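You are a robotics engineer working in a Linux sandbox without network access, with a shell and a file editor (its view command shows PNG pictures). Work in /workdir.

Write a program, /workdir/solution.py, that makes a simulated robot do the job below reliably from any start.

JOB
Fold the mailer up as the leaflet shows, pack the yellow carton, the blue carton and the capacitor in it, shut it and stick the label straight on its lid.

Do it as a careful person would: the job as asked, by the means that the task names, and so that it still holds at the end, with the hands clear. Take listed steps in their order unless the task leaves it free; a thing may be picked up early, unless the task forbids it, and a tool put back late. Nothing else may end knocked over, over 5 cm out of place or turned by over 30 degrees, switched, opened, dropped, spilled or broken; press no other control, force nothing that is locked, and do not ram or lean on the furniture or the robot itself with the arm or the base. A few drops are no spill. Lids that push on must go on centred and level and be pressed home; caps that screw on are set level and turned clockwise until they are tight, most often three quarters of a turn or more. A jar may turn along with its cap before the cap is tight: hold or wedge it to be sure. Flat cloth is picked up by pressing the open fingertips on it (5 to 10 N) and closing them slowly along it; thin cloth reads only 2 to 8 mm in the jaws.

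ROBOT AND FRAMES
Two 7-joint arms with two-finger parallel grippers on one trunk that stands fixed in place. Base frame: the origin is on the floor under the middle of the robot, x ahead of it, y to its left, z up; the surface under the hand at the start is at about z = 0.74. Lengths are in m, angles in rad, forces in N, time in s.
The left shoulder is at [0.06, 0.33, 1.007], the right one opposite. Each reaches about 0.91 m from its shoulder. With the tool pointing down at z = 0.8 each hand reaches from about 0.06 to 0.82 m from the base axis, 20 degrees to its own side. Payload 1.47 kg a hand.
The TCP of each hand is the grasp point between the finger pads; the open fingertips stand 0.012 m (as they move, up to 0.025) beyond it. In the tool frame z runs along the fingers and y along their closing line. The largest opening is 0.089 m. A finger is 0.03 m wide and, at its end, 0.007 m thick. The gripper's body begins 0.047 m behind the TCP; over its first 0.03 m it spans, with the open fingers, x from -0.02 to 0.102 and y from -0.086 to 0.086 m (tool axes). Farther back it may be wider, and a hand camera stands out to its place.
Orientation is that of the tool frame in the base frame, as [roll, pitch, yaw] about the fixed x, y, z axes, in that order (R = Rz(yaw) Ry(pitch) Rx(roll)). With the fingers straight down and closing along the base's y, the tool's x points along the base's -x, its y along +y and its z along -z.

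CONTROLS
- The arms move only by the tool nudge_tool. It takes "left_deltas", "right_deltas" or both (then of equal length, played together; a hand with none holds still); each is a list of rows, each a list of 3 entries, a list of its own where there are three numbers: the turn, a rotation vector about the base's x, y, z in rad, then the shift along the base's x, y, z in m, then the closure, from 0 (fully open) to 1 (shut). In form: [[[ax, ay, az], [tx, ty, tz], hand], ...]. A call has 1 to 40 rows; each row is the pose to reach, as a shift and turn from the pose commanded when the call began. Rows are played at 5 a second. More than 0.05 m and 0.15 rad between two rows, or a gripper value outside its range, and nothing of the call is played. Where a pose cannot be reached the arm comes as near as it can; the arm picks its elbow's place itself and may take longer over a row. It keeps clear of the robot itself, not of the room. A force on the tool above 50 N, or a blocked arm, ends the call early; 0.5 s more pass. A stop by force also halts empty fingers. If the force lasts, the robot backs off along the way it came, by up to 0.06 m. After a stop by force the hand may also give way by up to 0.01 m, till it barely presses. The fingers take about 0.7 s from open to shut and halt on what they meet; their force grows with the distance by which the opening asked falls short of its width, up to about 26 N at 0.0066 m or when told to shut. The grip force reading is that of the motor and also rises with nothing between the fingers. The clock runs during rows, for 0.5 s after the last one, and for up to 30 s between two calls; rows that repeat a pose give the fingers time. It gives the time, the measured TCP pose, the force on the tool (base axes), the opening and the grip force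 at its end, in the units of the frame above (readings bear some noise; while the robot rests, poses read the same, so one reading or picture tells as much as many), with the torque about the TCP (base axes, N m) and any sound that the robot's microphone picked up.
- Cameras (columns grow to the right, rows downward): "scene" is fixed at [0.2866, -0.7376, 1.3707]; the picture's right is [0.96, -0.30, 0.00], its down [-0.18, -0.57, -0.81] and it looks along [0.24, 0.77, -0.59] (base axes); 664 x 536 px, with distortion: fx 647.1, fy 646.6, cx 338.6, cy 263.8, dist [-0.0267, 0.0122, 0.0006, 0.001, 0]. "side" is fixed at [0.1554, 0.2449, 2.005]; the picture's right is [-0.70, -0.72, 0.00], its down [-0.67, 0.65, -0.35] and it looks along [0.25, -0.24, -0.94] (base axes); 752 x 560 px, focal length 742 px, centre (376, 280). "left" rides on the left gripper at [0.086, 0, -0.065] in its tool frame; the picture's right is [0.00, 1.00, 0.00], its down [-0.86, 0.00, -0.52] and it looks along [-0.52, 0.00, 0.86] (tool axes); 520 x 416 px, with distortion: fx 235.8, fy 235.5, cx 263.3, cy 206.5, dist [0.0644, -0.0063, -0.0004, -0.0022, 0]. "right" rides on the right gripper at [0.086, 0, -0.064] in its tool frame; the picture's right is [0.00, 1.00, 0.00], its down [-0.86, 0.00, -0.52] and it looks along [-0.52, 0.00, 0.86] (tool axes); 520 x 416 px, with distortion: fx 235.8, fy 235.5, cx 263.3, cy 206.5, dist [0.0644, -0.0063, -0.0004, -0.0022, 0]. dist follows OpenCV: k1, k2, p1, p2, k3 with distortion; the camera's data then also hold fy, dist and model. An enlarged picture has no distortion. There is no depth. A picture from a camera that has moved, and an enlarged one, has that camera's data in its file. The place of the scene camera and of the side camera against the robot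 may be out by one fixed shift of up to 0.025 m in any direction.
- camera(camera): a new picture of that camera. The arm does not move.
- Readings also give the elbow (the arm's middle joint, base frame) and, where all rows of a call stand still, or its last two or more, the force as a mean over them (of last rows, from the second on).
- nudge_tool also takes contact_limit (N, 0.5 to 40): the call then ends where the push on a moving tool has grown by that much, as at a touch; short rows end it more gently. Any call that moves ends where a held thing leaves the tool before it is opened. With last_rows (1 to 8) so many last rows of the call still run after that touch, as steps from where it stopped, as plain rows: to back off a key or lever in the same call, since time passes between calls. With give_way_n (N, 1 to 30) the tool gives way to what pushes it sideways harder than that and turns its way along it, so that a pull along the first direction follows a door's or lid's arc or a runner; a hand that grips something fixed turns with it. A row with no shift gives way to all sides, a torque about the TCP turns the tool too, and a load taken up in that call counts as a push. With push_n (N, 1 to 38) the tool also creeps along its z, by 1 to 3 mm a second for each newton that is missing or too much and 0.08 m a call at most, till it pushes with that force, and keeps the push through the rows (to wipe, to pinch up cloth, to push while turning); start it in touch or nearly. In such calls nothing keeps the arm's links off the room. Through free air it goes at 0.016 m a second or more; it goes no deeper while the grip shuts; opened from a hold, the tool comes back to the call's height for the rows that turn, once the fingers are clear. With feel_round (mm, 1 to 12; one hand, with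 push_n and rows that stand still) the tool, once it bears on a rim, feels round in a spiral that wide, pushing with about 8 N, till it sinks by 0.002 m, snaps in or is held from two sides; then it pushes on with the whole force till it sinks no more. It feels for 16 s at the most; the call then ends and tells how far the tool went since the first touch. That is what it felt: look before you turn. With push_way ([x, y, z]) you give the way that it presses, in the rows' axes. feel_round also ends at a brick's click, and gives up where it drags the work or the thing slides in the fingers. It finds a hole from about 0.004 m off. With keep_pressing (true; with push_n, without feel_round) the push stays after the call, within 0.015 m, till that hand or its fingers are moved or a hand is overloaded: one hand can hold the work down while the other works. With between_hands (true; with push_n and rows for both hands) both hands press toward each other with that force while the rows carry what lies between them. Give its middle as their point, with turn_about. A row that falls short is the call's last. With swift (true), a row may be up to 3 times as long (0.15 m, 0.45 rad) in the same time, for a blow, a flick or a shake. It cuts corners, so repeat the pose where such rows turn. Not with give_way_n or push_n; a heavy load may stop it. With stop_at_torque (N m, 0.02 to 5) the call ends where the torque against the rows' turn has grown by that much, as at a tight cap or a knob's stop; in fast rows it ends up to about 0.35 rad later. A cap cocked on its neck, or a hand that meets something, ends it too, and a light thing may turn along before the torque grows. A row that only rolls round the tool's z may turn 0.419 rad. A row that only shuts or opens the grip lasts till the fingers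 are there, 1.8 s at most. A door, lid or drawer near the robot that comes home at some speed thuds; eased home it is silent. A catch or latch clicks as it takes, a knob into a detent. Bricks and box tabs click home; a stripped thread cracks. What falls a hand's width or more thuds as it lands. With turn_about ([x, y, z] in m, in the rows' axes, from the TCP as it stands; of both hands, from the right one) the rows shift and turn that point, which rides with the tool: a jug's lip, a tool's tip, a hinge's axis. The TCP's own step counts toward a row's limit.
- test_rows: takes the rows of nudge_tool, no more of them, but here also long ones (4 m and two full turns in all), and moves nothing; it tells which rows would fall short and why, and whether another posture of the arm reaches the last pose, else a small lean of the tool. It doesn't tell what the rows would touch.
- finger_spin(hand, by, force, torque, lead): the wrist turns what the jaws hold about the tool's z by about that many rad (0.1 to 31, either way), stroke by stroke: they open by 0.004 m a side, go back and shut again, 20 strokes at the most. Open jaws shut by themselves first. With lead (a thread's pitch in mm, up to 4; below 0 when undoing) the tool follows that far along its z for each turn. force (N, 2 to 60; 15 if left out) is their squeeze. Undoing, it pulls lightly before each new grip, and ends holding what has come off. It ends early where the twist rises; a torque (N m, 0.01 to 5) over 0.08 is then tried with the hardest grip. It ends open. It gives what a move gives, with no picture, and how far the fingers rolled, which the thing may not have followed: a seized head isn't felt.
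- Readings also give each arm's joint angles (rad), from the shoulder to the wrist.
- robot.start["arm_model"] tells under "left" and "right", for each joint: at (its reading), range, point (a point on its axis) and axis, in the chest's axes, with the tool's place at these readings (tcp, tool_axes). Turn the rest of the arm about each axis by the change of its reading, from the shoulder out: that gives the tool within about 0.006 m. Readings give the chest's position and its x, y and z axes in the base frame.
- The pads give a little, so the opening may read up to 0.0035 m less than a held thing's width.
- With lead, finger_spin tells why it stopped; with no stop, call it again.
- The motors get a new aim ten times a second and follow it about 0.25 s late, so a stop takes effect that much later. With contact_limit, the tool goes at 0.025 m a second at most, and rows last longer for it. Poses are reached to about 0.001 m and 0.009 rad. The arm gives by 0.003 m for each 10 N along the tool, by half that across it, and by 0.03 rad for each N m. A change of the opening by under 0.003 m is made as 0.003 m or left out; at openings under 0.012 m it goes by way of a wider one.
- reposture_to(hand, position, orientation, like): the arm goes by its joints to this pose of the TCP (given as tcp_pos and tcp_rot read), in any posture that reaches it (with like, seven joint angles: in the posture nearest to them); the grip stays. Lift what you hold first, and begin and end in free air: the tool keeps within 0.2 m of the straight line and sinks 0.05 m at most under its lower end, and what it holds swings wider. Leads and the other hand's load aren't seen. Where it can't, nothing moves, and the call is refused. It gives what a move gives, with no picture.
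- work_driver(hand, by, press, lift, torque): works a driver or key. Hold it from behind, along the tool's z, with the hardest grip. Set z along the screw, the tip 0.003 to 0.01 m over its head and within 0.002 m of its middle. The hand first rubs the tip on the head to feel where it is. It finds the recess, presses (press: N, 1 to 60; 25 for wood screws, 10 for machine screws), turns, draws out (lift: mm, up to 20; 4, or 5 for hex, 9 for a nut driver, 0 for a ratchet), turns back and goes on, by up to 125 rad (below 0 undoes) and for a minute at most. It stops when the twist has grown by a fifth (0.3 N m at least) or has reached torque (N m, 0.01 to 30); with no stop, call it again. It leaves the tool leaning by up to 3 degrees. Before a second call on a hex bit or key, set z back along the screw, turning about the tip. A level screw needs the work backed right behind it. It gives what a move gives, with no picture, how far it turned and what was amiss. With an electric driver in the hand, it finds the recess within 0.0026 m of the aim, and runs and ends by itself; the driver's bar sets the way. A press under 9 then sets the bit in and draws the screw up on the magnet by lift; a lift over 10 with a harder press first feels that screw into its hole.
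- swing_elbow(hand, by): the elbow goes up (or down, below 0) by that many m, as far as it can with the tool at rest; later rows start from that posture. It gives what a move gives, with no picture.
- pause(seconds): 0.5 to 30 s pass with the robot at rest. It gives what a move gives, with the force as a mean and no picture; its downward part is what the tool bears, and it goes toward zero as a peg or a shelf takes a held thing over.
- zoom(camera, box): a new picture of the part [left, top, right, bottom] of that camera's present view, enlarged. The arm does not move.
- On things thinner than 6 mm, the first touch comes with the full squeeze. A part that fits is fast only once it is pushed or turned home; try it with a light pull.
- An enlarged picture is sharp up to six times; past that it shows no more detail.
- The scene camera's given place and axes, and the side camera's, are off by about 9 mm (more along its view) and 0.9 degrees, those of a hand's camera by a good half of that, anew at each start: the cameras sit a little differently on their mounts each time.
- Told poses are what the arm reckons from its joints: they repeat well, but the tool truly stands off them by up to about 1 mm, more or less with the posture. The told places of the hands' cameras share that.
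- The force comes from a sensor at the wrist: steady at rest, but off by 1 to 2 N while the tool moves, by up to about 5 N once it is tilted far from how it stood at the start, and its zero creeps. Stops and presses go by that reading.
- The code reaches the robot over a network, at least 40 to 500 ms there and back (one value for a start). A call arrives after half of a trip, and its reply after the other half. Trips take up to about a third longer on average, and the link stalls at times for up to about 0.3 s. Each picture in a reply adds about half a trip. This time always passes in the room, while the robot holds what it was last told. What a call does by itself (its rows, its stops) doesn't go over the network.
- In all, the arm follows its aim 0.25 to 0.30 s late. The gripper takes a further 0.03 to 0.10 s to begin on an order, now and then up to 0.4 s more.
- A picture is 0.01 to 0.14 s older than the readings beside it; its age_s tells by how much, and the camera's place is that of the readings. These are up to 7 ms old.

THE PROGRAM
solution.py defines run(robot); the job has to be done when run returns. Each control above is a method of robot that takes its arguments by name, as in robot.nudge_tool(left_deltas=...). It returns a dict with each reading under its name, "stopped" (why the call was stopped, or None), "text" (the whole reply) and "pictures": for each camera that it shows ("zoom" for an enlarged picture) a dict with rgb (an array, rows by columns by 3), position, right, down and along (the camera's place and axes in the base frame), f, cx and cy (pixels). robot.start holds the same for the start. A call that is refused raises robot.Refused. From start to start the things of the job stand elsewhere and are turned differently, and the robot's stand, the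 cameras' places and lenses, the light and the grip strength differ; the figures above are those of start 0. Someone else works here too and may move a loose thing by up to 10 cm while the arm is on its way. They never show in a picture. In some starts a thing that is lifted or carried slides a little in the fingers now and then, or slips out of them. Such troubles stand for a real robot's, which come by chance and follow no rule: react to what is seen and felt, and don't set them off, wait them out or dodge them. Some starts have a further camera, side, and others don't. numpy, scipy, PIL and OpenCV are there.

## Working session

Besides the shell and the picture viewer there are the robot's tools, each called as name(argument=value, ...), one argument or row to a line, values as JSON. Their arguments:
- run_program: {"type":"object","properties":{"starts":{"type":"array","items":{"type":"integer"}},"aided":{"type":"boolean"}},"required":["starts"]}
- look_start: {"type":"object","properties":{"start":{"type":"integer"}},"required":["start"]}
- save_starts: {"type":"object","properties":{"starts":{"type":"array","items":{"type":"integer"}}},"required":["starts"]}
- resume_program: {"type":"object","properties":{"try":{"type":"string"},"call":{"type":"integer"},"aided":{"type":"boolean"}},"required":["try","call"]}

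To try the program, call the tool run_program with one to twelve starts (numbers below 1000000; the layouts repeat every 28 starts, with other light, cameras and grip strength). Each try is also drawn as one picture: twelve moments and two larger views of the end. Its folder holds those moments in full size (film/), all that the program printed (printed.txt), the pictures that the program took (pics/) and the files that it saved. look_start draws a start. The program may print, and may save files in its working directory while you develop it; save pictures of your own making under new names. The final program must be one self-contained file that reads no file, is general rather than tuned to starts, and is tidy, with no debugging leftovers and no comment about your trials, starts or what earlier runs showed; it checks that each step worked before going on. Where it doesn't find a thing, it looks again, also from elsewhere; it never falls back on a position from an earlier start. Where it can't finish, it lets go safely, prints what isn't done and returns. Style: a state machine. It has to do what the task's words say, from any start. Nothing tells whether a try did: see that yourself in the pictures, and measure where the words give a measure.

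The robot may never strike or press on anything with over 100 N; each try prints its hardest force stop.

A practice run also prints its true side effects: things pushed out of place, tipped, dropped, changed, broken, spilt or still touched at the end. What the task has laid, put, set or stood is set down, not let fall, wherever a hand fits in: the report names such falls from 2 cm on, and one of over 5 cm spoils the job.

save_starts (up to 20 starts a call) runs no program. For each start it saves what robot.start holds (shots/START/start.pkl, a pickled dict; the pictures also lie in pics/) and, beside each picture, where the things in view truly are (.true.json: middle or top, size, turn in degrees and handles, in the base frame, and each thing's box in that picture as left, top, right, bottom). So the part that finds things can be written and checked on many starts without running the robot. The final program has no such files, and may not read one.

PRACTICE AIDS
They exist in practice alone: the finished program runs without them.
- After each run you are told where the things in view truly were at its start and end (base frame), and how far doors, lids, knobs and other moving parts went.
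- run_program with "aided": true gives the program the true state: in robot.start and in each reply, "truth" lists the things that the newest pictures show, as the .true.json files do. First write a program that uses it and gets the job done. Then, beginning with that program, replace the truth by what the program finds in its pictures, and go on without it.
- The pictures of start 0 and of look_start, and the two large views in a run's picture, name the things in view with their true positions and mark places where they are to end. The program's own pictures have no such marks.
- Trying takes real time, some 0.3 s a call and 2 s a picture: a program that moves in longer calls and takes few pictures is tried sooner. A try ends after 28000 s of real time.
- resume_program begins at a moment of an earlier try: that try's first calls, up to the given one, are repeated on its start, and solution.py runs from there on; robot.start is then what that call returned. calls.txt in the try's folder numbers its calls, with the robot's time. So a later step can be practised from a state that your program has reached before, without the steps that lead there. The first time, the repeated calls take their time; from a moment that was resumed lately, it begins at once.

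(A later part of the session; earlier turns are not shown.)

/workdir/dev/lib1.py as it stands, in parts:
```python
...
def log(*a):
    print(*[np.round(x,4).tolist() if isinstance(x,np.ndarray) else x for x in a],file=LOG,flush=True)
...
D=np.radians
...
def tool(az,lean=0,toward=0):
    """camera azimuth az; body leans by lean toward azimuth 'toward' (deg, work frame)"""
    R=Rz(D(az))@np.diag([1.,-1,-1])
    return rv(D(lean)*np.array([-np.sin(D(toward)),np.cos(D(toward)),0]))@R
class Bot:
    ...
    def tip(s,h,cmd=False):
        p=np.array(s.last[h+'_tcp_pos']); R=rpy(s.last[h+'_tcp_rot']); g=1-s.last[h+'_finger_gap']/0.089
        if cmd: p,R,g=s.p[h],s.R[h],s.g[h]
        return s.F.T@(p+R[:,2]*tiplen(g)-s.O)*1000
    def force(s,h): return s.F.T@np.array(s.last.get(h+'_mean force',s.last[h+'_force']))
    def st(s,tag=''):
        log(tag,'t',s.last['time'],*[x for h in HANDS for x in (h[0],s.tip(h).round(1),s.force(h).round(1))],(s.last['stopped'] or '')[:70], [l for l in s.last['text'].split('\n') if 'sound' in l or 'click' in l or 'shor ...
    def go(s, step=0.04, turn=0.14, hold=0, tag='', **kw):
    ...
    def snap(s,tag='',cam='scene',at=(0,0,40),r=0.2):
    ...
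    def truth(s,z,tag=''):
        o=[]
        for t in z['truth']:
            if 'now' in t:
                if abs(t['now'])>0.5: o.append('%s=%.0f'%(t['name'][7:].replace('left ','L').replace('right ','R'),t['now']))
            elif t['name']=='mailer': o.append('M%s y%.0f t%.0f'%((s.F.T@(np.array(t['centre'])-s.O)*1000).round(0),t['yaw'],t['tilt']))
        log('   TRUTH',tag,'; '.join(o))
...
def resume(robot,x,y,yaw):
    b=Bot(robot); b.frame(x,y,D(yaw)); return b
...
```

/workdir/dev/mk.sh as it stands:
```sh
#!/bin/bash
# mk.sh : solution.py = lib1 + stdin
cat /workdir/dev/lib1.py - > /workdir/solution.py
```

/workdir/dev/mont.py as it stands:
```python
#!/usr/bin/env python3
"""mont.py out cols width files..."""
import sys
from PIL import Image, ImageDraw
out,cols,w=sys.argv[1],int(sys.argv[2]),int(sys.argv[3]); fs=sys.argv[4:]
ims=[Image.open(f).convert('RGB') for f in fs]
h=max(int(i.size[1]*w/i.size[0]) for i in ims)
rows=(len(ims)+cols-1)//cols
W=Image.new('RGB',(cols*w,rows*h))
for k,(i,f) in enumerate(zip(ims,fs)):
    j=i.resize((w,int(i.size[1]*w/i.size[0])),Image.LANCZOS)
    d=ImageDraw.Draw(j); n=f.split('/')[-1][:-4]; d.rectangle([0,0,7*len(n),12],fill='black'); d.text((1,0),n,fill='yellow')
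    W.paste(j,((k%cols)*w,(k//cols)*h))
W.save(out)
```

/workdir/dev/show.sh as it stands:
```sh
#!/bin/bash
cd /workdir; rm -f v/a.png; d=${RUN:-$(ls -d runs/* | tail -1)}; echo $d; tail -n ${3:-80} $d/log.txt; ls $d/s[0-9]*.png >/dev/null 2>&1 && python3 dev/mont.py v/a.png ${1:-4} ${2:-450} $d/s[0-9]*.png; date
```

```bash
cd /workdir; dev/show.sh 5 320
```

```text
runs/014_start24
   TRUTH a M[0. 0. 1.] y-89 t0; front wall=9
a20 t 31.9 l [-50.3, 55.9, 10.0] [-0.9, -2.9, 19.9] r [33.6, -60.0, 27.1] [-0.1, 0.0, 0.2]  
   TRUTH a20 M[0. 0. 1.] y-89 t0
a30 t 33.6 l [-50.3, 55.9, 10.0] [-0.9, -2.9, 19.9] r [33.1, -55.9, 35.9] [-0.1, 0.0, 0.1]  
   TRUTH a30 M[0. 0. 1.] y-89 t0
a45 t 35.5 l [-50.3, 55.9, 10.0] [-0.9, -2.9, 19.9] r [33.6, -47.0, 48.2] [-0.1, -0.0, 0.1]  
   TRUTH a45 M[0. 0. 1.] y-89 t0
a60 t 37.1 l [-50.2, 55.8, 10.0] [-0.9, -2.9, 19.9] r [33.2, -37.7, 45.7] [-0.1, 0.1, 0.0]  
   TRUTH a60 M[0. 0. 1.] y-89 t0
a75 t 38.8 l [-50.2, 55.8, 10.0] [-0.8, -2.9, 19.9] r [33.5, -23.3, 46.3] [-0.3, -0.0, 0.2]  
   TRUTH a75 M[0. 0. 1.] y-89 t0
a90 t 40.5 l [-50.2, 55.8, 10.0] [-0.8, -3.0, 19.9] r [34.1, -8.5, 46.1] [-0.2, 0.0, 0.0]  
   TRUTH a90 M[0. 0. 1.] y-89 t0
   TRUTH a M[0. 0. 1.] y-89 t0
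o90 t 43.4 l [-50.2, 55.8, 10.0] [-0.8, -3.0, 19.9] r [33.3, -62.9, 23.0] [-0.2, -0.1, 0.1]  
   TRUTH o90 M[0. 0. 1.] y-89 t0
   TRUTH a M[0. 0. 1.] y-89 t0
   TRUTH later M[0. 0. 1.] y-89 t0
   TRUTH later M[0. 0. 1.] y-89 t0
 t 61.4 l [-50.1, 55.7, 10.0] [-0.9, -3.1, 19.7] r [33.8, -8.0, 46.2] [-0.3, -0.2, 0.0]  
a105 t 63.1 l [-50.1, 55.7, 10.0] [-0.8, -3.0, 19.8] r [33.1, 3.4, 51.8] [-0.1, 0.0, 0.2]  
   TRUTH a105 M[0. 0. 1.] y-89 t0
 t 65.8 l [-50.1, 55.7, 10.0] [-0.8, -3.0, 19.8] r [33.9, -55.2, 37.9] [-0.1, -0.0, 0.2]  
   TRUTH o105 M[0. 0. 1.] y-89 t0
 t 67.6 l [-50.1, 55.7, 10.0] [-0.8, -3.3, 20.1] r [33.2, -7.8, 48.2] [-0.1, 0.0, 0.2]  
a120 t 69.5 l [-50.1, 55.7, 10.0] [-0.7, -3.1, 19.8] r [33.7, 14.5, 47.2] [-0.2, 0.1, 0.1]  
   TRUTH a120 M[0. 0. 1.] y-89 t0
 t 72.4 l [-50.0, 55.7, 9.9] [-0.7, -3.0, 19.7] r [33.2, -54.7, 38.4] [-0.2, -0.0, 0.1]  
   TRUTH o120 M[0. 0. 1.] y-89 t0
 t 74.1 l [-50.0, 55.7, 9.9] [-0.8, -3.2, 19.8] r [33.3, -7.7, 48.0] [-0.2, -0.1, 0.4]  
a135 t 76.2 l [-50.0, 55.7, 9.9] [-0.7, -3.1, 19.8] r [33.7, 24.5, 40.0] [-0.3, -0.1, 0.1]  
   TRUTH a135 M[0. 0. 1.] y-89 t0
 t 79.3 l [-50.0, 55.7, 9.9] [-0.6, -3.0, 19.7] r [33.3, -55.1, 38.2] [-0.2, 0.1, 0.1]  
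   TRUTH o135 M[0. 0. 1.] y-89 t0
 t 81.0 l [-50.0, 55.6, 9.9] [-0.6, -3.2, 19.9] r [33.8, -7.6, 48.5] [-0.3, -0.1, 0.3]  
a150 t 83.3 l [-50.0, 55.6, 9.9] [-0.7, -3.1, 19.7] r [33.7, 31.5, 31.0] [-0.2, 0.1, 0.0]  
   TRUTH a150 M[0. 0. 1.] y-89 t0
 t 86.7 l [-50.0, 55.7, 9.9] [-0.6, -3.1, 19.7] r [32.7, -54.5, 38.3] [-0.1, 0.1, 0.2]  
   TRUTH o150 M[0. 0. 1.] y-89 t0
 t 88.4 l [-50.0, 55.6, 9.9] [-0.7, -3.5, 19.8] r [33.4, -7.7, 48.0] [-0.2, -0.1, 0.0]  
 t 90.7 l [-49.9, 55.6, 9.9] [-0.6, -3.1, 19.7] r [33.0, -54.6, 38.3] [-0.2, 0.1, 0.1]  
   TRUTH later M[0. 0. 1.] y-89 t0
   TRUTH later M[0. 0. 1.] y-89 t0
   TRUTH e M[0. 0. 1.] y-89 t0
   TRUTH e M[0. 0. 1.] y-89 t0
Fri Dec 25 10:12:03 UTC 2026
```

View /workdir/v/a.png

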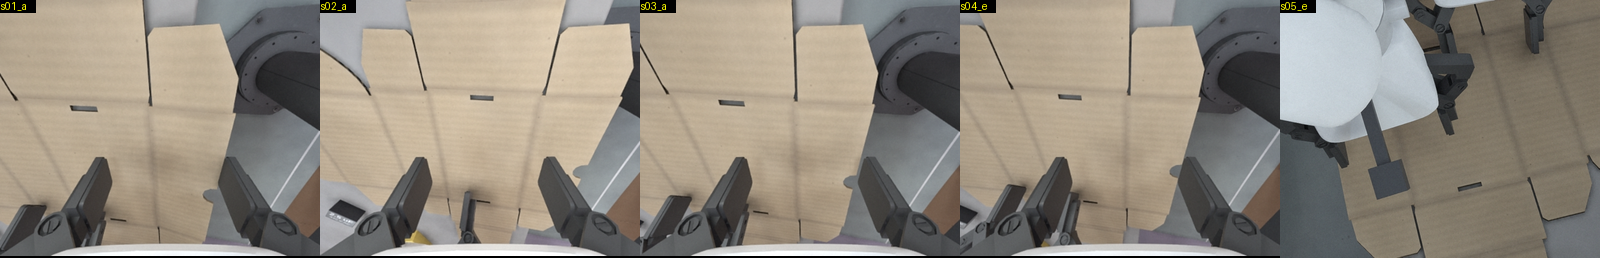

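```bash
cd /workdir; dev/mk.sh <<'EOF'
def run(robot):
    b=resume(robot,0.463,-0.005,-89); P=b.pose
    off=(0,-44.4,0)
    if (tool(0)@off)[1]>0: off=(0,44.4,0)
    def look(tag): b.truth(b.last,tag)
    b.snap('a','right')
    c0=b.tip('right')+b.F.T@b.R['right']@np.array(off); log('pad edge',c0)
    b.go(right=P(c0+(0,4,1),tool(0,25,-90),0,off),hold=3,turn=0.05); look('25')
    b.go(right=P(c0+(0,10,3),tool(0,40,-90),0,off),hold=3,turn=0.05); look('40')
    if b.force('right')[2]>-0.5: return
    def at(a,r=45,lean=40): return P((35,-51.6-r*np.cos(D(a))-1.5*np.sin(D(a)),r*np.sin(D(a))),tool(0,lean,-90),0,off)
    for a in (25,35,45):
        b.go(right=at(a),hold=3,step=0.005,tag='a%d'%a); look('a%d'%a)
    b.go(right=at(20),hold=3,step=0.005); look('back20')
    for a,l in ((60,35),(75,25),(90,15)):
        b.go(right=at(a,45,l),hold=3,step=0.01,tag='a%d'%a); look('a%d'%a)
    b.snap('a','right')
    for a,l in ((80,15),(70,25),(60,35),(50,40),(30,40)):
        b.go(right=at(a,45,l),hold=3,step=0.01,tag='b%d'%a); look('b%d'%a)
    b.last=robot.pause(seconds=10); look('later')
    b.snap('a','right')
    for a,l in ((60,35),(90,15),(105,15),(120,15)):
        b.go(right=at(a,45,l),hold=3,step=0.01,tag='a%d'%a); look('a%d'%a)
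    for a,l in ((90,15),(50,35)):
        b.go(right=at(a,45,l),hold=3,step=0.01,tag='b%d'%a); look('b%d'%a)
    b.snap('e','right')
    b.snap('e','scene',at=(0,0,20),r=0.15)
EOF
```

```text
(no output)
```

resume_program(
  try="013_start24",
  call=21,
  aided=true,
)

```text
start 24: the program ran to its end; ended at 36 s after 3 calls; force stops 0; side effects: sp box is still touched; sp box back is still touched; picture: runs/015_start24/film.png
truly, at the start (base frame, m): mailer middle [0.459, -0.003, 0.741], turned -90.0 degrees; yellow carton middle [0.593, 0.233, 0.749], turned 115.0 degrees; mailer inside top [0.463, -0.003, 0.743], turned -90.0 degrees; blue carton middle [0.627, 0.369, 0.748], turned -101.0 degrees; capacitor middle [0.706, 0.151, 0.749], turned 141.0 degrees; label middle [0.548, -0.341, 0.816], turned -77.0 degrees; mailer left inner wall middle [0.457, 0.177, 0.741], turned to -0.0 degrees (shut 90.0, open 0.0); mailer left wall top middle [0.458, 0.145, 0.741], turned to -0.0 degrees (shut 90.0, open 0.0); mailer left outer wall middle [0.458, 0.112, 0.741], turned to -0.0 degrees (shut 90.0, open 0.0); mailer right front ear middle [0.38, -0.109, 0.741], turned to -0.0 degrees (shut 90.0, open 0.0); mailer left front ear middle [0.378, 0.101, 0.741], turned to -0.0 degrees (shut 90.0, open 0.0); mailer right outer wall middle [0.459, -0.119, 0.741], turned to -0.0 degrees (shut 90.0, open 0.0); mailer front wall middle [0.378, -0.004, 0.741], turned to -0.0 degrees (shut 90.0, open 0.0); mailer right wall top middle [0.459, -0.152, 0.741], turned to -0.0 degrees (shut 90.0, open 0.0); mailer left back ear middle [0.537, 0.102, 0.741], turned to 0.0 degrees (shut 90.0, open 0.0); mailer right inner wall middle [0.46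, -0.184, 0.741], turned to -0.0 degrees (shut 90.0, open 0.0)
truly, at the end (base frame, m): mailer middle [0.463, -0.005, 0.741], turned -88.0 degrees; yellow carton middle [0.593, 0.233, 0.749], turned 115.0 degrees; mailer inside top [0.467, -0.005, 0.743], turned -88.0 degrees; blue carton middle [0.627, 0.369, 0.748], turned -101.0 degrees; capacitor middle [0.706, 0.151, 0.749], turned 141.0 degrees; label middle [0.548, -0.341, 0.816], turned -77.0 degrees; mailer left back ear middle [0.54, 0.102, 0.742], turned to 0.1 degrees (shut 90.0, open 0.0); mailer front wall middle [0.383, -0.007, 0.742], turned to 0.1 degrees (shut 90.0, open 0.0); mailer back wall middle [0.545, -0.003, 0.741], turned to 0.0 degrees (shut 90.0, open 0.0); mailer left outer wall middle [0.46, 0.111, 0.741], turned to 0.0 degrees (shut 90.0, open 0.0); mailer right front ear middle [0.387, -0.112, 0.742], turned to 0.0 degrees (shut 90.0, open 0.0); mailer left wall top middle [0.459, 0.143, 0.742], turned to -0.0 degrees (shut 90.0, open 0.0); mailer left lid wing middle [0.621, 0.096, 0.742], turned to 0.1 degrees (shut 90.0, open 0.0); mailer right outer wall middle [0.467, -0.12, 0.742], turned to 0.0 degrees (shut 90.0, open 0.0); mailer lid middle [0.624, 0.0, 0.741], turned to 0.0 degrees (shut 90.0, open 0.0); mailer left inner wall middle [0.459, 0.175, 0.742], turned to -0.0 degrees (shut 90.0, open 0.0)
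truly, parts that move: mailer left inner wall turns from 90 (shut) to 0 (open) degrees: -0 at the start, -0 to -0 on the way, -0 at the end; mailer left wall top turns from 90 (shut) to 0 (open) degrees: -0 at the start, -0 to -0 on the way, -0 at the end; mailer left outer wall turns from 90 (shut) to 0 (open) degrees: -0 at the start, -0 to -0 on the way, 0 at the end; mailer right front ear turns from 90 (shut) to 0 (open) degrees: -0 at the start, -0 to -0 on the way, 0 at the end; mailer left front ear turns from 90 (shut) to 0 (open) degrees: -0 at the start, -0 to -0 on the way, -0 at the end; mailer right outer wall turns from 90 (shut) to 0 (open) degrees: -0 at the start, -0 to -0 on the way, 0 at the end; mailer front wall turns from 90 (shut) to 0 (open) degrees: -0 at the start, -0 to 8.6 on the way, 0.1 at the end; mailer right wall top turns from 90 (shut) to 0 (open) degrees: -0 at the start, -0 to -0 on the way, 0 at the end
```

```bash
cd /workdir; dev/show.sh 5 320
```

```text
runs/015_start24
   TRUTH a M[0. 0. 1.] y-89 t0; front wall=9
pad edge [33.4215, -108.6292, 9.6995]
 t 32.9 l [-50.1, 56.0, 10.0] [-0.8, -2.6, 19.7] r [32.0, -61.5, 31.5] [-0.2, 0.3, 0.6]  
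   TRUTH 25 M[0. 0. 1.] y-88 t0
 t 35.4 l [-50.1, 55.9, 10.0] [-0.7, -2.8, 19.8] r [31.8, -61.0, 43.1] [-0.5, 0.2, 0.6]  
   TRUTH 40 M[0. 0. 1.] y-88 t0
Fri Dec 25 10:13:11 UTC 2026
```

View /workdir/v/a.png

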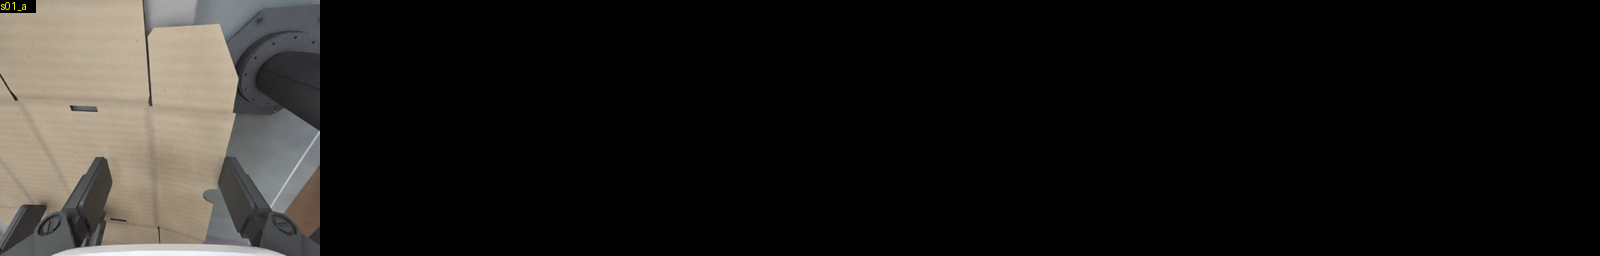

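```bash
cd /workdir; dev/mk.sh <<'EOF'
def run(robot):
    b=resume(robot,0.459,-0.003,-90); P=b.pose
    off=(0,-44.4,0)
    if (tool(0)@off)[1]>0: off=(0,44.4,0)
    def look(tag): b.truth(b.last,tag)
    b.snap('a','right')
    b.go(right=P((35,-135,5),tool(0,40,-90),0,off))
    b.go(right=[P((35,-135,-14),tool(0,40,-90),0,off),P((35,-101,-14),tool(0,40,-90),0,off)],hold=3)
    def at(a,r=45,lean=40): return P((35,-51.6-r*np.cos(D(a))-1.5*np.sin(D(a)),r*np.sin(D(a))),tool(0,lean,-90),0,off)
    for a in (5,15,-12,25,-12,35,-12,45):
        b.go(right=at(a,48),hold=3,step=0.005,tag='a%d'%a); look('a%d'%a)
        if a==15 and b.force('right')[2]>-0.5: return
    b.go(right=at(10),hold=3,step=0.005); look('back10')
    for a,l in ((45,40),(60,35),(75,25),(90,15)):
        b.go(right=at(a,45,l),hold=3,step=0.01,tag='a%d'%a); look('a%d'%a)
    b.snap('a','right')
    for a,l in ((80,15),(70,25),(60,35),(50,40),(30,40)):
        b.go(right=at(a,45,l),hold=3,step=0.01,tag='b%d'%a); look('b%d'%a)
    b.last=robot.pause(seconds=10); look('later')
    b.snap('a','right')
    for a,l in ((60,35),(90,15),(105,15),(120,15)):
        b.go(right=at(a,45,l),hold=3,step=0.01,tag='a%d'%a); look('a%d'%a)
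    for a,l in ((90,15),(50,35)):
        b.go(right=at(a,45,l),hold=3,step=0.01,tag='b%d'%a); look('b%d'%a)
    b.snap('e','right')
    b.snap('e','scene',at=(0,0,20),r=0.15)
EOF
```

```text
(no output)
```

resume_program(
  try="011_start24",
  call=5,
  aided=true,
)

```text
start 24: the program ran to its end; ended at 79 s after 33 calls; force stops 0; side effects: sp box is still touched; sp box back is still touched; picture: runs/016_start24/film.png
truly, at the start (base frame, m): mailer middle [0.459, -0.003, 0.741], turned -90.0 degrees; yellow carton middle [0.593, 0.233, 0.749], turned 115.0 degrees; mailer inside top [0.463, -0.003, 0.743], turned -90.0 degrees; blue carton middle [0.627, 0.369, 0.748], turned -101.0 degrees; capacitor middle [0.706, 0.151, 0.749], turned 141.0 degrees; label middle [0.548, -0.341, 0.816], turned -77.0 degrees; mailer left inner wall middle [0.457, 0.177, 0.741], turned to -0.0 degrees (shut 90.0, open 0.0); mailer left wall top middle [0.458, 0.145, 0.741], turned to -0.0 degrees (shut 90.0, open 0.0); mailer left outer wall middle [0.458, 0.112, 0.741], turned to -0.0 degrees (shut 90.0, open 0.0); mailer right front ear middle [0.38, -0.109, 0.741], turned to -0.0 degrees (shut 90.0, open 0.0); mailer left front ear middle [0.378, 0.101, 0.741], turned to -0.0 degrees (shut 90.0, open 0.0); mailer right outer wall middle [0.459, -0.119, 0.741], turned to -0.0 degrees (shut 90.0, open 0.0); mailer front wall middle [0.378, -0.004, 0.741], turned to -0.0 degrees (shut 90.0, open 0.0); mailer right wall top middle [0.459, -0.152, 0.741], turned to -0.0 degrees (shut 90.0, open 0.0); mailer left back ear middle [0.537, 0.102, 0.741], turned to 0.0 degrees (shut 90.0, open 0.0); mailer right inner wall middle [0.46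, -0.184, 0.741], turned to -0.0 degrees (shut 90.0, open 0.0)
truly, at the end (base frame, m): mailer middle [0.465, -0.006, 0.741], turned -87.0 degrees; yellow carton middle [0.593, 0.233, 0.749], turned 115.0 degrees; mailer inside top [0.469, -0.006, 0.743], turned -87.0 degrees; blue carton middle [0.627, 0.369, 0.748], turned -101.0 degrees; capacitor middle [0.706, 0.151, 0.749], turned 141.0 degrees; label middle [0.548, -0.341, 0.816], turned -77.0 degrees; mailer front wall middle [0.397, -0.009, 0.765], turned to 55.3 degrees (shut 90.0, open 0.0); mailer left back ear middle [0.54, 0.102, 0.742], turned to 0.1 degrees (shut 90.0, open 0.0); mailer back wall middle [0.546, -0.003, 0.741], turned to 0.0 degrees (shut 90.0, open 0.0); mailer left outer wall middle [0.46, 0.109, 0.742], turned to 0.5 degrees (shut 90.0, open 0.0); mailer right front ear middle [0.402, -0.114, 0.765], turned to -0.0 degrees (shut 90.0, open 0.0); mailer left wall top middle [0.458, 0.142, 0.742], turned to -0.0 degrees (shut 90.0, open 0.0); mailer left lid wing middle [0.621, 0.097, 0.742], turned to 0.1 degrees (shut 90.0, open 0.0); mailer lid middle [0.625, 0.001, 0.741], turned to 0.0 degrees (shut 90.0, open 0.0); mailer right outer wall middle [0.47, -0.122, 0.742], turned to -0.0 degrees (shut 90.0, open 0.0); mailer left front ear middle [0.393, 0.095, 0.765], turned to 0.0 degrees (shut 90.0, open 0.0)
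truly, parts that move: mailer left inner wall turns from 90 (shut) to 0 (open) degrees: -0 at the start, -0 to -0 on the way, -0 at the end; mailer left wall top turns from 90 (shut) to 0 (open) degrees: -0 at the start, -0 to -0 on the way, -0 at the end; mailer left outer wall turns from 90 (shut) to 0 (open) degrees: -0 at the start, -0 to 0.5 on the way, 0.5 at the end; mailer right front ear turns from 90 (shut) to 0 (open) degrees: -0 at the start, -0 to -0 on the way, -0 at the end; mailer left front ear turns from 90 (shut) to 0 (open) degrees: -0 at the start, -0 to -0 on the way, 0 at the end; mailer right outer wall turns from 90 (shut) to 0 (open) degrees: -0 at the start, -0 to -0 on the way, -0 at the end; mailer front wall turns from 90 (shut) to 0 (open) degrees: -0 at the start, -0 to 108.2 on the way, 55.3 at the end; mailer right wall top turns from 90 (shut) to 0 (open) degrees: -0 at the start, -0 to -0 on the way, -0 at the end
```

```bash
cd /workdir; dev/show.sh 5 320 | sed 's/ l \[.*\] r / r /'
```

```text
runs/016_start24
   TRUTH a M[ 1. -0.  1.] y-90 t0
 t 14.5 r [34.2, -101.0, 33.8] [-0.6, 0.0, 0.3]  
 t 16.2 r [35.0, -67.1, 14.6] [-0.6, 0.5, 0.5]  
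a5 t 18.4 r [35.0, -66.1, 32.2] [1.0, -1.5, -2.2]  
   TRUTH a5 M[ 1. -0.  2.] y-90 t0; front wall=12
a15 t 20.1 r [35.1, -64.7, 39.8] [1.1, -1.8, -2.8]  
   TRUTH a15 M[1. 1. 2.] y-89 t1; front wall=17; back wall=1
a-12 t 22.4 r [34.8, -64.3, 18.7] [-0.6, 0.3, 0.5]  
   TRUTH a-12 M[1. 1. 1.] y-89 t0; front wall=4
a25 t 25.1 r [35.1, -62.2, 47.6] [0.4, -1.5, -2.9]  
   TRUTH a25 M[2. 2. 3.] y-89 t2; front wall=22; back wall=2
a-12 t 27.8 r [35.1, -64.5, 18.4] [-0.5, 0.4, 0.4]  
   TRUTH a-12 M[2. 2. 1.] y-89 t0; front wall=8
a35 t 30.7 r [35.5, -57.6, 55.6] [-0.2, -1.5, -2.9]  
   TRUTH a35 M[2. 3. 4.] y-88 t2; front wall=28; back wall=2
a-12 t 33.6 r [35.5, -64.7, 18.8] [-0.5, 0.2, 0.4]  
   TRUTH a-12 M[2. 3. 1.] y-88 t0; front wall=11
a45 t 36.9 r [34.8, -52.6, 62.0] [0.5, -1.4, -2.8]  
   TRUTH a45 M[2. 4. 3.] y-88 t2; front wall=36; back wall=2
 t 39.4 r [34.8, -62.2, 36.5] [-0.5, 0.2, 0.5]  
   TRUTH back10 M[2. 4. 1.] y-88 t0; front wall=16
a45 t 41.4 r [35.4, -51.0, 59.3] [0.2, -1.4, -2.5]  
   TRUTH a45 M[3. 4. 2.] y-88 t1; front wall=38; back wall=1
a60 t 43.1 r [34.9, -39.7, 64.1] [0.3, -2.7, -1.5]  
   TRUTH a60 M[3. 5. 2.] y-88 t0; front wall=52
a75 t 44.8 r [35.1, -25.3, 61.5] [0.1, -3.2, -1.5]  
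   TRUTH a75 M[3. 5. 2.] y-88 t0; front wall=65
a90 t 46.5 r [35.0, -11.3, 56.4] [-0.3, -3.3, -1.4]  
   TRUTH a90 M[3. 6. 1.] y-87 t0; front wall=79
   TRUTH a M[3. 6. 1.] y-87 t0; front wall=79
b80 t 48.3 r [34.7, -18.3, 55.4] [-0.1, -1.5, -1.0]  
   TRUTH b80 M[3. 6. 1.] y-87 t0; front wall=71
b70 t 50.0 r [34.7, -28.3, 60.9] [-0.4, -1.4, 0.4]  
   TRUTH b70 M[3. 6. 1.] y-87 t0; front wall=61
b60 t 51.8 r [34.7, -39.1, 64.2] [-0.6, -0.7, 0.2]  
   TRUTH b60 M[3. 6. 1.] y-87 t0; front wall=52
b50 t 53.3 r [35.1, -47.4, 63.2] [-0.6, -0.5, 0.5]  
   TRUTH b50 M[3. 6. 1.] y-87 t0; front wall=44
b30 t 55.0 r [34.9, -57.5, 50.4] [-0.6, 0.0, 0.5]  
   TRUTH b30 M[3. 6. 1.] y-87 t0; front wall=40
   TRUTH later M[3. 6. 1.] y-88 t0; front wall=40
   TRUTH a M[3. 6. 1.] y-88 t0; front wall=40
a60 t 68.0 r [35.1, -38.9, 63.9] [-0.5, -0.7, -0.2]  
   TRUTH a60 M[3. 6. 1.] y-88 t0; front wall=52
a90 t 70.1 r [35.0, -11.2, 55.7] [-0.6, -2.8, -1.6]  
   TRUTH a90 M[3. 6. 2.] y-87 t0; front wall=78
a105 t 71.8 r [34.5, 0.6, 55.5] [-0.2, -3.5, 1.7]  
   TRUTH a105 M[3. 6. 1.] y-87 t0; front wall=93
a120 t 73.5 r [34.1, 11.7, 51.7] [-0.8, -3.0, 2.8]  
   TRUTH a120 M[3. 6. 1.] y-87 t0; front wall=108
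b90 t 75.5 r [35.1, -10.3, 56.2] [-0.0, -1.2, -0.5]  
   TRUTH b90 M[3. 6. 1.] y-87 t0; front wall=79
b50 t 77.5 r [35.1, -45.2, 59.6] [-0.6, 0.1, 0.6]  
   TRUTH b50 M[3. 6. 1.] y-87 t0; front wall=55
   TRUTH e M[3. 6. 1.] y-87 t0; front wall=55
   TRUTH e M[3. 6. 1.] y-87 t0; front wall=55
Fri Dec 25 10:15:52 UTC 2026
```

View /workdir/v/a.png

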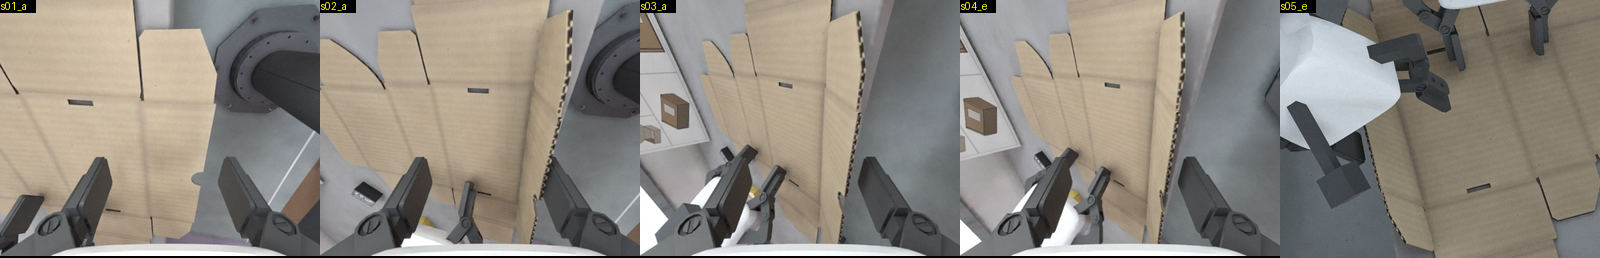

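```bash
cd /workdir
tail -1 runs/016_start24/calls.txt; dev/mk.sh <<'EOF'
def run(robot):
    b=resume(robot,0.465,-0.006,-87); P=b.pose
    def look(tag): b.truth(b.last,tag)
    b.snap('a','right')
    R=tool(0)
    b.go(right=[P((35,-110,40),R,0.0,(0,44,0)) if (R@[0,44,0])[1]<0 else P((35,-110,40),R,0.0,(0,-44,0)),P((35,-110,80),R,0),P((35,-110,80),R,1),P((35,-110,35),R,1)])
    b.go(right=P((35,-60,40),R),hold=2)
    def at(a,r=45):
        n=np.array([0,-np.sin(D(a)),-np.cos(D(a))])
        return P(np.array((35,-51.6-r*np.cos(D(a))-6.5,1.5+r*np.sin(D(a))))+1.5*n,R)
    for a in (120,140):
        b.go(right=at(a),hold=3,step=0.01,tag='a%d'%a); look('a%d'%a)
    for a in (155,165,172,177):
        b.go(right=at(a),hold=3,step=0.01,tag='a%d'%a); look('a%d'%a)
        if a==172: b.snap('a','right')
        b.go(right=[at(140),at(120),at(95),P((35,-85,40),R)],hold=3,step=0.015); look('o%d'%a)
        b.go(right=[at(95),at(120),at(140)],step=0.015)
    b.go(right=[at(120),at(95),P((35,-85,40),R)],hold=3,step=0.015); look('o%d'%a)
    b.last=robot.pause(seconds=20); look('later')
    b.snap('e','right')
EOF
```

```text
38 78.4 s zoom
```

resume_program(
  try="016_start24",
  call=38,
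  aided=true,
)

```text
start 24: the program ran to its end; ended at 139 s after 21 calls; force stops 0; side effects: sp box is still touched; sp box back is still touched; picture: runs/017_start24/film.png
truly, at the start (base frame, m): mailer middle [0.459, -0.003, 0.741], turned -90.0 degrees; yellow carton middle [0.593, 0.233, 0.749], turned 115.0 degrees; mailer inside top [0.463, -0.003, 0.743], turned -90.0 degrees; blue carton middle [0.627, 0.369, 0.748], turned -101.0 degrees; capacitor middle [0.706, 0.151, 0.749], turned 141.0 degrees; label middle [0.548, -0.341, 0.816], turned -77.0 degrees; mailer left inner wall middle [0.457, 0.177, 0.741], turned to -0.0 degrees (shut 90.0, open 0.0); mailer left wall top middle [0.458, 0.145, 0.741], turned to -0.0 degrees (shut 90.0, open 0.0); mailer left outer wall middle [0.458, 0.112, 0.741], turned to -0.0 degrees (shut 90.0, open 0.0); mailer right front ear middle [0.38, -0.109, 0.741], turned to -0.0 degrees (shut 90.0, open 0.0); mailer left front ear middle [0.378, 0.101, 0.741], turned to -0.0 degrees (shut 90.0, open 0.0); mailer right outer wall middle [0.459, -0.119, 0.741], turned to -0.0 degrees (shut 90.0, open 0.0); mailer front wall middle [0.378, -0.004, 0.741], turned to -0.0 degrees (shut 90.0, open 0.0); mailer right wall top middle [0.459, -0.152, 0.741], turned to -0.0 degrees (shut 90.0, open 0.0); mailer left back ear middle [0.537, 0.102, 0.741], turned to 0.0 degrees (shut 90.0, open 0.0); mailer right inner wall middle [0.46, -0.184, 0.741], turned to -0.0 degrees (shut 90.0, open 0.0)
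truly, at the end (base frame, m): mailer middle [0.468, -0.006, 0.741], turned -87.0 degrees; yellow carton middle [0.593, 0.233, 0.749], turned 115.0 degrees; mailer inside top [0.472, -0.006, 0.743], turned -87.0 degrees; blue carton middle [0.627, 0.369, 0.748], turned -101.0 degrees; capacitor middle [0.706, 0.151, 0.749], turned 141.0 degrees; label middle [0.548, -0.341, 0.816], turned -77.0 degrees; mailer left back ear middle [0.541, 0.103, 0.742], turned to 0.2 degrees (shut 90.0, open 0.0); mailer front wall middle [0.417, -0.009, 0.771], turned to 92.2 degrees (shut 90.0, open 0.0); mailer back wall middle [0.549, -0.002, 0.741], turned to -0.0 degrees (shut 90.0, open 0.0); mailer right front ear middle [0.409, -0.109, 0.77], turned to -39.7 degrees (shut 90.0, open 0.0); mailer left outer wall middle [0.461, 0.109, 0.742], turned to 0.7 degrees (shut 90.0, open 0.0); mailer left wall top middle [0.459, 0.142, 0.742], turned to 0.0 degrees (shut 90.0, open 0.0); mailer left lid wing middle [0.622, 0.099, 0.742], turned to 0.1 degrees (shut 90.0, open 0.0); mailer lid middle [0.628, 0.003, 0.742], turned to 0.1 degrees (shut 90.0, open 0.0); mailer left front ear middle [0.397, 0.09, 0.77], turned to -39.7 degrees (shut 90.0, open 0.0); mailer right outer wall middle [0.474, -0.121, 0.742], turned to 0.8 degrees (shut 90.0, open 0.0)
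truly, parts that move: mailer left inner wall turns from 90 (shut) to 0 (open) degrees: -0 at the start, -0 to -0 on the way, -0 at the end; mailer left wall top turns from 90 (shut) to 0 (open) degrees: -0 at the start, -0 to 0.1 on the way, 0 at the end; mailer left outer wall turns from 90 (shut) to 0 (open) degrees: -0 at the start, -0 to 0.7 on the way, 0.7 at the end; mailer right front ear turns from 90 (shut) to 0 (open) degrees: -0 at the start, -78.2 to -0 on the way, -39.7 at the end; mailer left front ear turns from 90 (shut) to 0 (open) degrees: -0 at the start, -78.2 to -0 on the way, -39.7 at the end; mailer right outer wall turns from 90 (shut) to 0 (open) degrees: -0 at the start, -0 to 0.8 on the way, 0.8 at the end; mailer front wall turns from 90 (shut) to 0 (open) degrees: -0 at the start, -0 to 161.2 on the way, 92.2 at the end; mailer right wall top turns from 90 (shut) to 0 (open) degrees: -0 at the start, -0.1 to -0 on the way, -0.1 at the end
```

```bash
cd /workdir; dev/show.sh 3 400 | sed 's/ l \[.*\] r / r /'
```

```text
runs/017_start24
   TRUTH a M[0. 0. 1.] y-87 t0; front wall=55
 t 81.5 r [35.1, -109.7, 35.5] [-0.2, 0.0, 0.0]  
 t 83.0 r [34.7, -61.0, 39.0] [-0.3, -2.1, -0.7]  
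a120 t 84.9 r [35.0, -38.3, 40.8] [-0.5, -2.9, -0.1]  
   TRUTH a120 M[0. 1. 1.] y-87 t0; front wall=119
a140 t 86.6 r [34.8, -25.4, 31.9] [0.4, -4.5, 2.2]  
   TRUTH a140 M[1. 1. 1.] y-87 t0; front wall=136; Rfront ear=-3; Lfront ear=-3
a155 t 88.4 r [34.2, -17.5, 26.3] [1.4, -6.8, 11.7]  
   TRUTH a155 M[0. 2. 1.] y-87 t0; front wall=145; Rfront ear=-22; Louter wall=1; Router wall=1; Lfront ear=-22
 t 91.3 r [35.0, -84.9, 39.6] [-0.2, 0.0, 0.0]  
   TRUTH o155 M[0. 2. 1.] y-87 t0; front wall=78; Louter wall=1; Rfront ear=-7; Lfront ear=-7; Router wall=1
 t 93.4 r [34.7, -25.1, 31.5] [-0.7, -1.4, 1.0]  
a165 t 95.1 r [34.7, -16.4, 20.7] [4.2, -12.1, 19.9]  
   TRUTH a165 M[0. 2. 1.] y-87 t0; front wall=152; Rfront ear=-44; Louter wall=1; Router wall=1; Lfront ear=-44
 t 98.2 r [35.4, -84.8, 40.0] [-0.3, 0.1, 0.0]  
   TRUTH o165 M[0. 2. 1.] y-87 t0; front wall=83; Rfront ear=-23; Louter wall=1; Lfront ear=-23; Router wall=1
 t 100.3 r [34.7, -24.8, 31.9] [-0.3, -1.7, 0.7]  
a172 t 102.2 r [34.6, -13.9, 15.3] [3.4, -9.5, 17.6]  
   TRUTH a172 M[0. 2. 1.] y-87 t0; front wall=160; Rfront ear=-75; Louter wall=1; Router wall=1; Lfront ear=-75
   TRUTH a M[0. 2. 1.] y-87 t0; front wall=160; Rfront ear=-75; Louter wall=1; Router wall=1; Lfront ear=-75
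 t 105.7 r [34.9, -85.4, 39.5] [-0.2, 0.2, 0.2]  
   TRUTH o172 M[0. 2. 1.] y-87 t0; front wall=89; Rfront ear=-36; Louter wall=1; Lfront ear=-36; Router wall=1
 t 107.8 r [34.6, -25.0, 31.7] [-1.2, -1.1, 1.1]  
a177 t 109.7 r [34.6, -15.0, 14.2] [3.9, -12.3, 22.9]  
   TRUTH a177 M[0. 3. 1.] y-87 t0; front wall=161; Rfront ear=-78; Louter wall=1; Router wall=1; Lfront ear=-78
 t 112.8 r [34.6, -85.4, 39.7] [-0.0, 0.2, 0.1]  
   TRUTH o177 M[0. 3. 1.] y-87 t0; front wall=92; Rfront ear=-40; Louter wall=1; Lfront ear=-40; Router wall=1
 t 114.9 r [34.8, -24.9, 31.1] [0.2, -1.0, 1.1]  
 t 117.7 r [35.0, -84.9, 40.2] [-0.2, 0.1, 0.1]  
   TRUTH o177 M[0. 3. 1.] y-87 t0; front wall=92; Rfront ear=-40; Louter wall=1; Lfront ear=-40; Router wall=1
   TRUTH later M[0. 3. 1.] y-87 t0; front wall=92; Rfront ear=-40; Louter wall=1; Lfront ear=-40; Router wall=1
   TRUTH e M[0. 3. 1.] y-87 t0; front wall=92; Rfront ear=-40; Louter wall=1; Lfront ear=-40; Router wall=1
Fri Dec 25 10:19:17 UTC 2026
```

View /workdir/v/a.png

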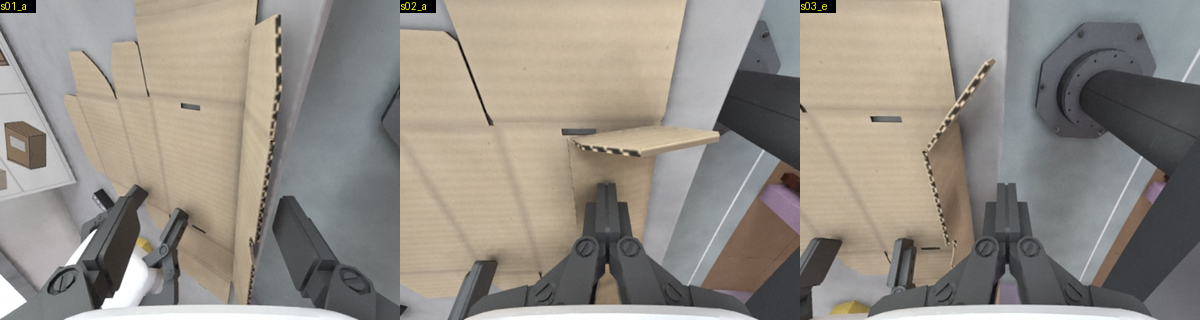

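```bash
cd /workdir
dev/mk.sh <<'EOF'
def run(robot):
    b=resume(robot,0.465,-0.006,-87); P=b.pose
    def look(tag): b.truth(b.last,tag)
    b.snap('a','right')
    R=tool(0)
    b.go(right=[P((35,-110,40),R,0.0,(0,44,0)) if (R@[0,44,0])[1]<0 else P((35,-110,40),R,0.0,(0,-44,0)),P((35,-110,80),R,0),P((35,-110,80),R,1),P((35,-110,35),R,1)])
    def at(a,r=45):
        n=np.array([0,-np.sin(D(a)),-np.cos(D(a))])
        return P(np.array((35,-51.6-r*np.cos(D(a))-6.5,1.5+r*np.sin(D(a))))+1.5*n,R)
    def cyc(a,wait,tag):
        b.go(right=[at(95),at(115),at(a)],step=0.015); look('in '+tag)
        if wait: b.last=robot.pause(seconds=wait); b.st('waited')
        b.go(right=[at(115),at(95),P((35,-95,35),R)],hold=3,step=0.015); look('out '+tag)
    for k in range(3): cyc(130,0,'c%d'%k)
    cyc(130,10,'10s'); cyc(130,30,'30s')
    rows=[at(95)]
    for k in range(8): rows+=[at(130),at(100)]
    b.go(right=rows+[P((35,-95,35),R)],hold=3,step=0.02); look('8 cycles')
EOF
```

```text
(no output)
```

resume_program(
  try="016_start24",
  call=38,
  aided=true,
)

```text
start 24: the program ran to its end; ended at 155 s after 16 calls; force stops 0; side effects: sp box is still touched; sp box back is still touched; picture: runs/018_start24/film.png
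truly, at the start (base frame, m): mailer middle [0.459, -0.003, 0.741], turned -90.0 degrees; yellow carton middle [0.593, 0.233, 0.749], turned 115.0 degrees; mailer inside top [0.463, -0.003, 0.743], turned -90.0 degrees; blue carton middle [0.627, 0.369, 0.748], turned -101.0 degrees; capacitor middle [0.706, 0.151, 0.749], turned 141.0 degrees; label middle [0.548, -0.341, 0.816], turned -77.0 degrees; mailer left inner wall middle [0.457, 0.177, 0.741], turned to -0.0 degrees (shut 90.0, open 0.0); mailer left wall top middle [0.458, 0.145, 0.741], turned to -0.0 degrees (shut 90.0, open 0.0); mailer left outer wall middle [0.458, 0.112, 0.741], turned to -0.0 degrees (shut 90.0, open 0.0); mailer right front ear middle [0.38, -0.109, 0.741], turned to -0.0 degrees (shut 90.0, open 0.0); mailer left front ear middle [0.378, 0.101, 0.741], turned to -0.0 degrees (shut 90.0, open 0.0); mailer right outer wall middle [0.459, -0.119, 0.741], turned to -0.0 degrees (shut 90.0, open 0.0); mailer front wall middle [0.378, -0.004, 0.741], turned to -0.0 degrees (shut 90.0, open 0.0); mailer right wall top middle [0.459, -0.152, 0.741], turned to -0.0 degrees (shut 90.0, open 0.0); mailer left back ear middle [0.537, 0.102, 0.741], turned to 0.0 degrees (shut 90.0, open 0.0); mailer right inner wall middle [0.46, -0.184, 0.741], turned to -0.0 degrees (shut 90.0, open 0.0)
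truly, at the end (base frame, m): mailer middle [0.466, -0.006, 0.741], turned -87.0 degrees; yellow carton middle [0.593, 0.233, 0.749], turned 115.0 degrees; mailer inside top [0.47, -0.006, 0.743], turned -87.0 degrees; blue carton middle [0.627, 0.369, 0.748], turned -101.0 degrees; capacitor middle [0.706, 0.151, 0.749], turned 141.0 degrees; label middle [0.548, -0.341, 0.816], turned -77.0 degrees; mailer left back ear middle [0.54, 0.102, 0.742], turned to 0.2 degrees (shut 90.0, open 0.0); mailer front wall middle [0.407, -0.009, 0.77], turned to 76.0 degrees (shut 90.0, open 0.0); mailer back wall middle [0.547, -0.002, 0.741], turned to 0.0 degrees (shut 90.0, open 0.0); mailer left outer wall middle [0.46, 0.109, 0.742], turned to 0.4 degrees (shut 90.0, open 0.0); mailer right front ear middle [0.412, -0.114, 0.769], turned to -0.0 degrees (shut 90.0, open 0.0); mailer left wall top middle [0.459, 0.142, 0.742], turned to -0.0 degrees (shut 90.0, open 0.0); mailer left lid wing middle [0.622, 0.097, 0.742], turned to 0.1 degrees (shut 90.0, open 0.0); mailer lid middle [0.626, 0.001, 0.741], turned to 0.0 degrees (shut 90.0, open 0.0); mailer left front ear middle [0.402, 0.096, 0.769], turned to 0.0 degrees (shut 90.0, open 0.0); mailer left inner wall middle [0.457, 0.174, 0.742], turned to -0.0 degrees (shut 90.0, open 0.0)
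truly, parts that move: mailer left inner wall turns from 90 (shut) to 0 (open) degrees: -0 at the start, -0 to -0 on the way, -0 at the end; mailer left wall top turns from 90 (shut) to 0 (open) degrees: -0 at the start, -0 to -0 on the way, -0 at the end; mailer left outer wall turns from 90 (shut) to 0 (open) degrees: -0 at the start, -0 to 0.5 on the way, 0.4 at the end; mailer right front ear turns from 90 (shut) to 0 (open) degrees: -0 at the start, -0 to -0 on the way, -0 at the end; mailer left front ear turns from 90 (shut) to 0 (open) degrees: -0 at the start, -0 to -0 on the way, 0 at the end; mailer right outer wall turns from 90 (shut) to 0 (open) degrees: -0 at the start, -0 to -0 on the way, -0 at the end; mailer front wall turns from 90 (shut) to 0 (open) degrees: -0 at the start, -0 to 128.8 on the way, 76 at the end; mailer right wall top turns from 90 (shut) to 0 (open) degrees: -0 at the start, -0 to -0 on the way, -0 at the end
```

```bash
cd /workdir; dev/show.sh 3 400 | sed 's/ l \[.*\] r / r /'
```

```text
runs/018_start24
   TRUTH a M[0. 0. 1.] y-87 t0; front wall=55
 t 81.5 r [34.5, -110.3, 34.5] [0.1, 0.1, -0.2]  
 t 83.6 r [34.8, -30.7, 37.0] [0.4, -3.0, 0.4]  
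   TRUTH in c0 M[0. 0. 1.] y-87 t0; front wall=129
 t 86.1 r [34.9, -94.7, 34.9] [-0.2, 0.0, -0.0]  
   TRUTH out c0 M[0. 0. 1.] y-87 t0; front wall=64
 t 88.0 r [34.5, -30.6, 37.0] [-0.1, -3.0, 0.4]  
   TRUTH in c1 M[0. 0. 1.] y-87 t0; front wall=129
 t 90.6 r [34.9, -95.0, 34.9] [-0.1, 0.0, -0.0]  
   TRUTH out c1 M[0. 0. 1.] y-87 t0; front wall=68
 t 92.5 r [34.8, -30.9, 36.6] [0.3, -2.6, 0.8]  
   TRUTH in c2 M[0. 0. 1.] y-87 t0; front wall=129
 t 95.0 r [35.1, -94.9, 35.3] [-0.1, -0.1, 0.1]  
   TRUTH out c2 M[0. 0. 1.] y-87 t0; front wall=70
 t 96.9 r [34.4, -30.8, 36.8] [0.4, -2.6, 0.6]  
   TRUTH in 10s M[0. 0. 1.] y-87 t0; front wall=129
waited t 107.6 r [34.6, -30.5, 37.2] [-0.8, -1.9, 0.7]  
 t 110.1 r [34.9, -94.9, 34.4] [-0.3, -0.1, 0.0]  
   TRUTH out 10s M[0. 0. 1.] y-87 t0; front wall=76
 t 112.0 r [34.7, -30.2, 37.0] [0.0, -1.9, 0.3]  
   TRUTH in 30s M[0. 0. 1.] y-87 t0; front wall=129
waited t 142.7 r [34.8, -30.2, 37.4] [-0.2, -1.2, 1.1]  
 t 145.2 r [34.7, -95.1, 35.2] [-0.1, 0.1, 0.0]  
   TRUTH out 30s M[0. 1. 1.] y-87 t0; front wall=76
 t 154.8 r [35.0, -94.8, 35.4] [0.0, 0.2, 0.2]  
   TRUTH 8 cycles M[0. 1. 1.] y-87 t0; front wall=76
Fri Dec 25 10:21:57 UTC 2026
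```

```bash
cd /workdir
cat > dev/vis.py <<'EOF'
import numpy as np, cv2, pickle, json, glob
def project(c,P):
    d=np.asarray(P,float)-c['position']; z=d@c['along']; x=d@c['right']/z; y=d@c['down']/z
    if 'dist' in c and c['dist'] is not None:
        k1,k2,p1,p2,k3=c['dist']; r2=x*x+y*y; s=1+k1*r2+k2*r2*r2+k3*r2**3
        x,y=x*s+2*p1*x*y+p2*(r2+2*x*x),y*s+p1*(r2+2*y*y)+2*p2*x*y
        z=np.where(r2>3,-1,z)
    return np.stack([c['cx']+c['f']*x,c['cy']+c.get('fy',c['f'])*y],-1),z
def ortho(c,x0,x1,y0,y1,res,z=0.74):
    X,Y=np.meshgrid(np.arange(x1,x0,-res),np.arange(y1,y0,-res),indexing='ij')
    uv,d=project(c,np.stack([X,Y,np.full_like(X,z)],-1)); uv[d<=0]=-10
    return cv2.remap(c['rgb'],uv[...,0].astype('f4'),uv[...,1].astype('f4'),cv2.INTER_LINEAR)
def start(s): return pickle.load(open(f'/workdir/shots/{s}/start.pkl','rb'))
def truth(s):
    T={}
    for f in glob.glob(f'/workdir/shots/{s}/pics/*.true.json'):
        for t in json.load(open(f))['things']: T[t['name']]=t
    return T
EOF
python3 - <<'EOF'
import sys; sys.path.insert(0,'/workdir/dev')
from vis import *
ims=[]
for s in range(28):
    d=start(s); im=ortho(d['pictures']['side'],0.1,1.2,-0.6,0.6,0.004).copy()
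    for x in np.arange(0.2,1.2,0.1): cv2.line(im,(0,int((1.2-x)/0.004)),(8 if round(x*10)%5 else 300,int((1.2-x)/0.004)),(255,0,0),1)
    cv2.line(im,(150,0),(150,275),(255,0,0),1)
    cv2.putText(im,str(s),(10,20),0,0.7,(255,255,0),2); ims.append(im[:275,:300])
W=np.vstack([np.hstack(ims[i*7:i*7+7]) for i in range(4)])
cv2.imwrite('/workdir/v/a.png',W[...,::-1])
EOF
```

```text
(no output)
```

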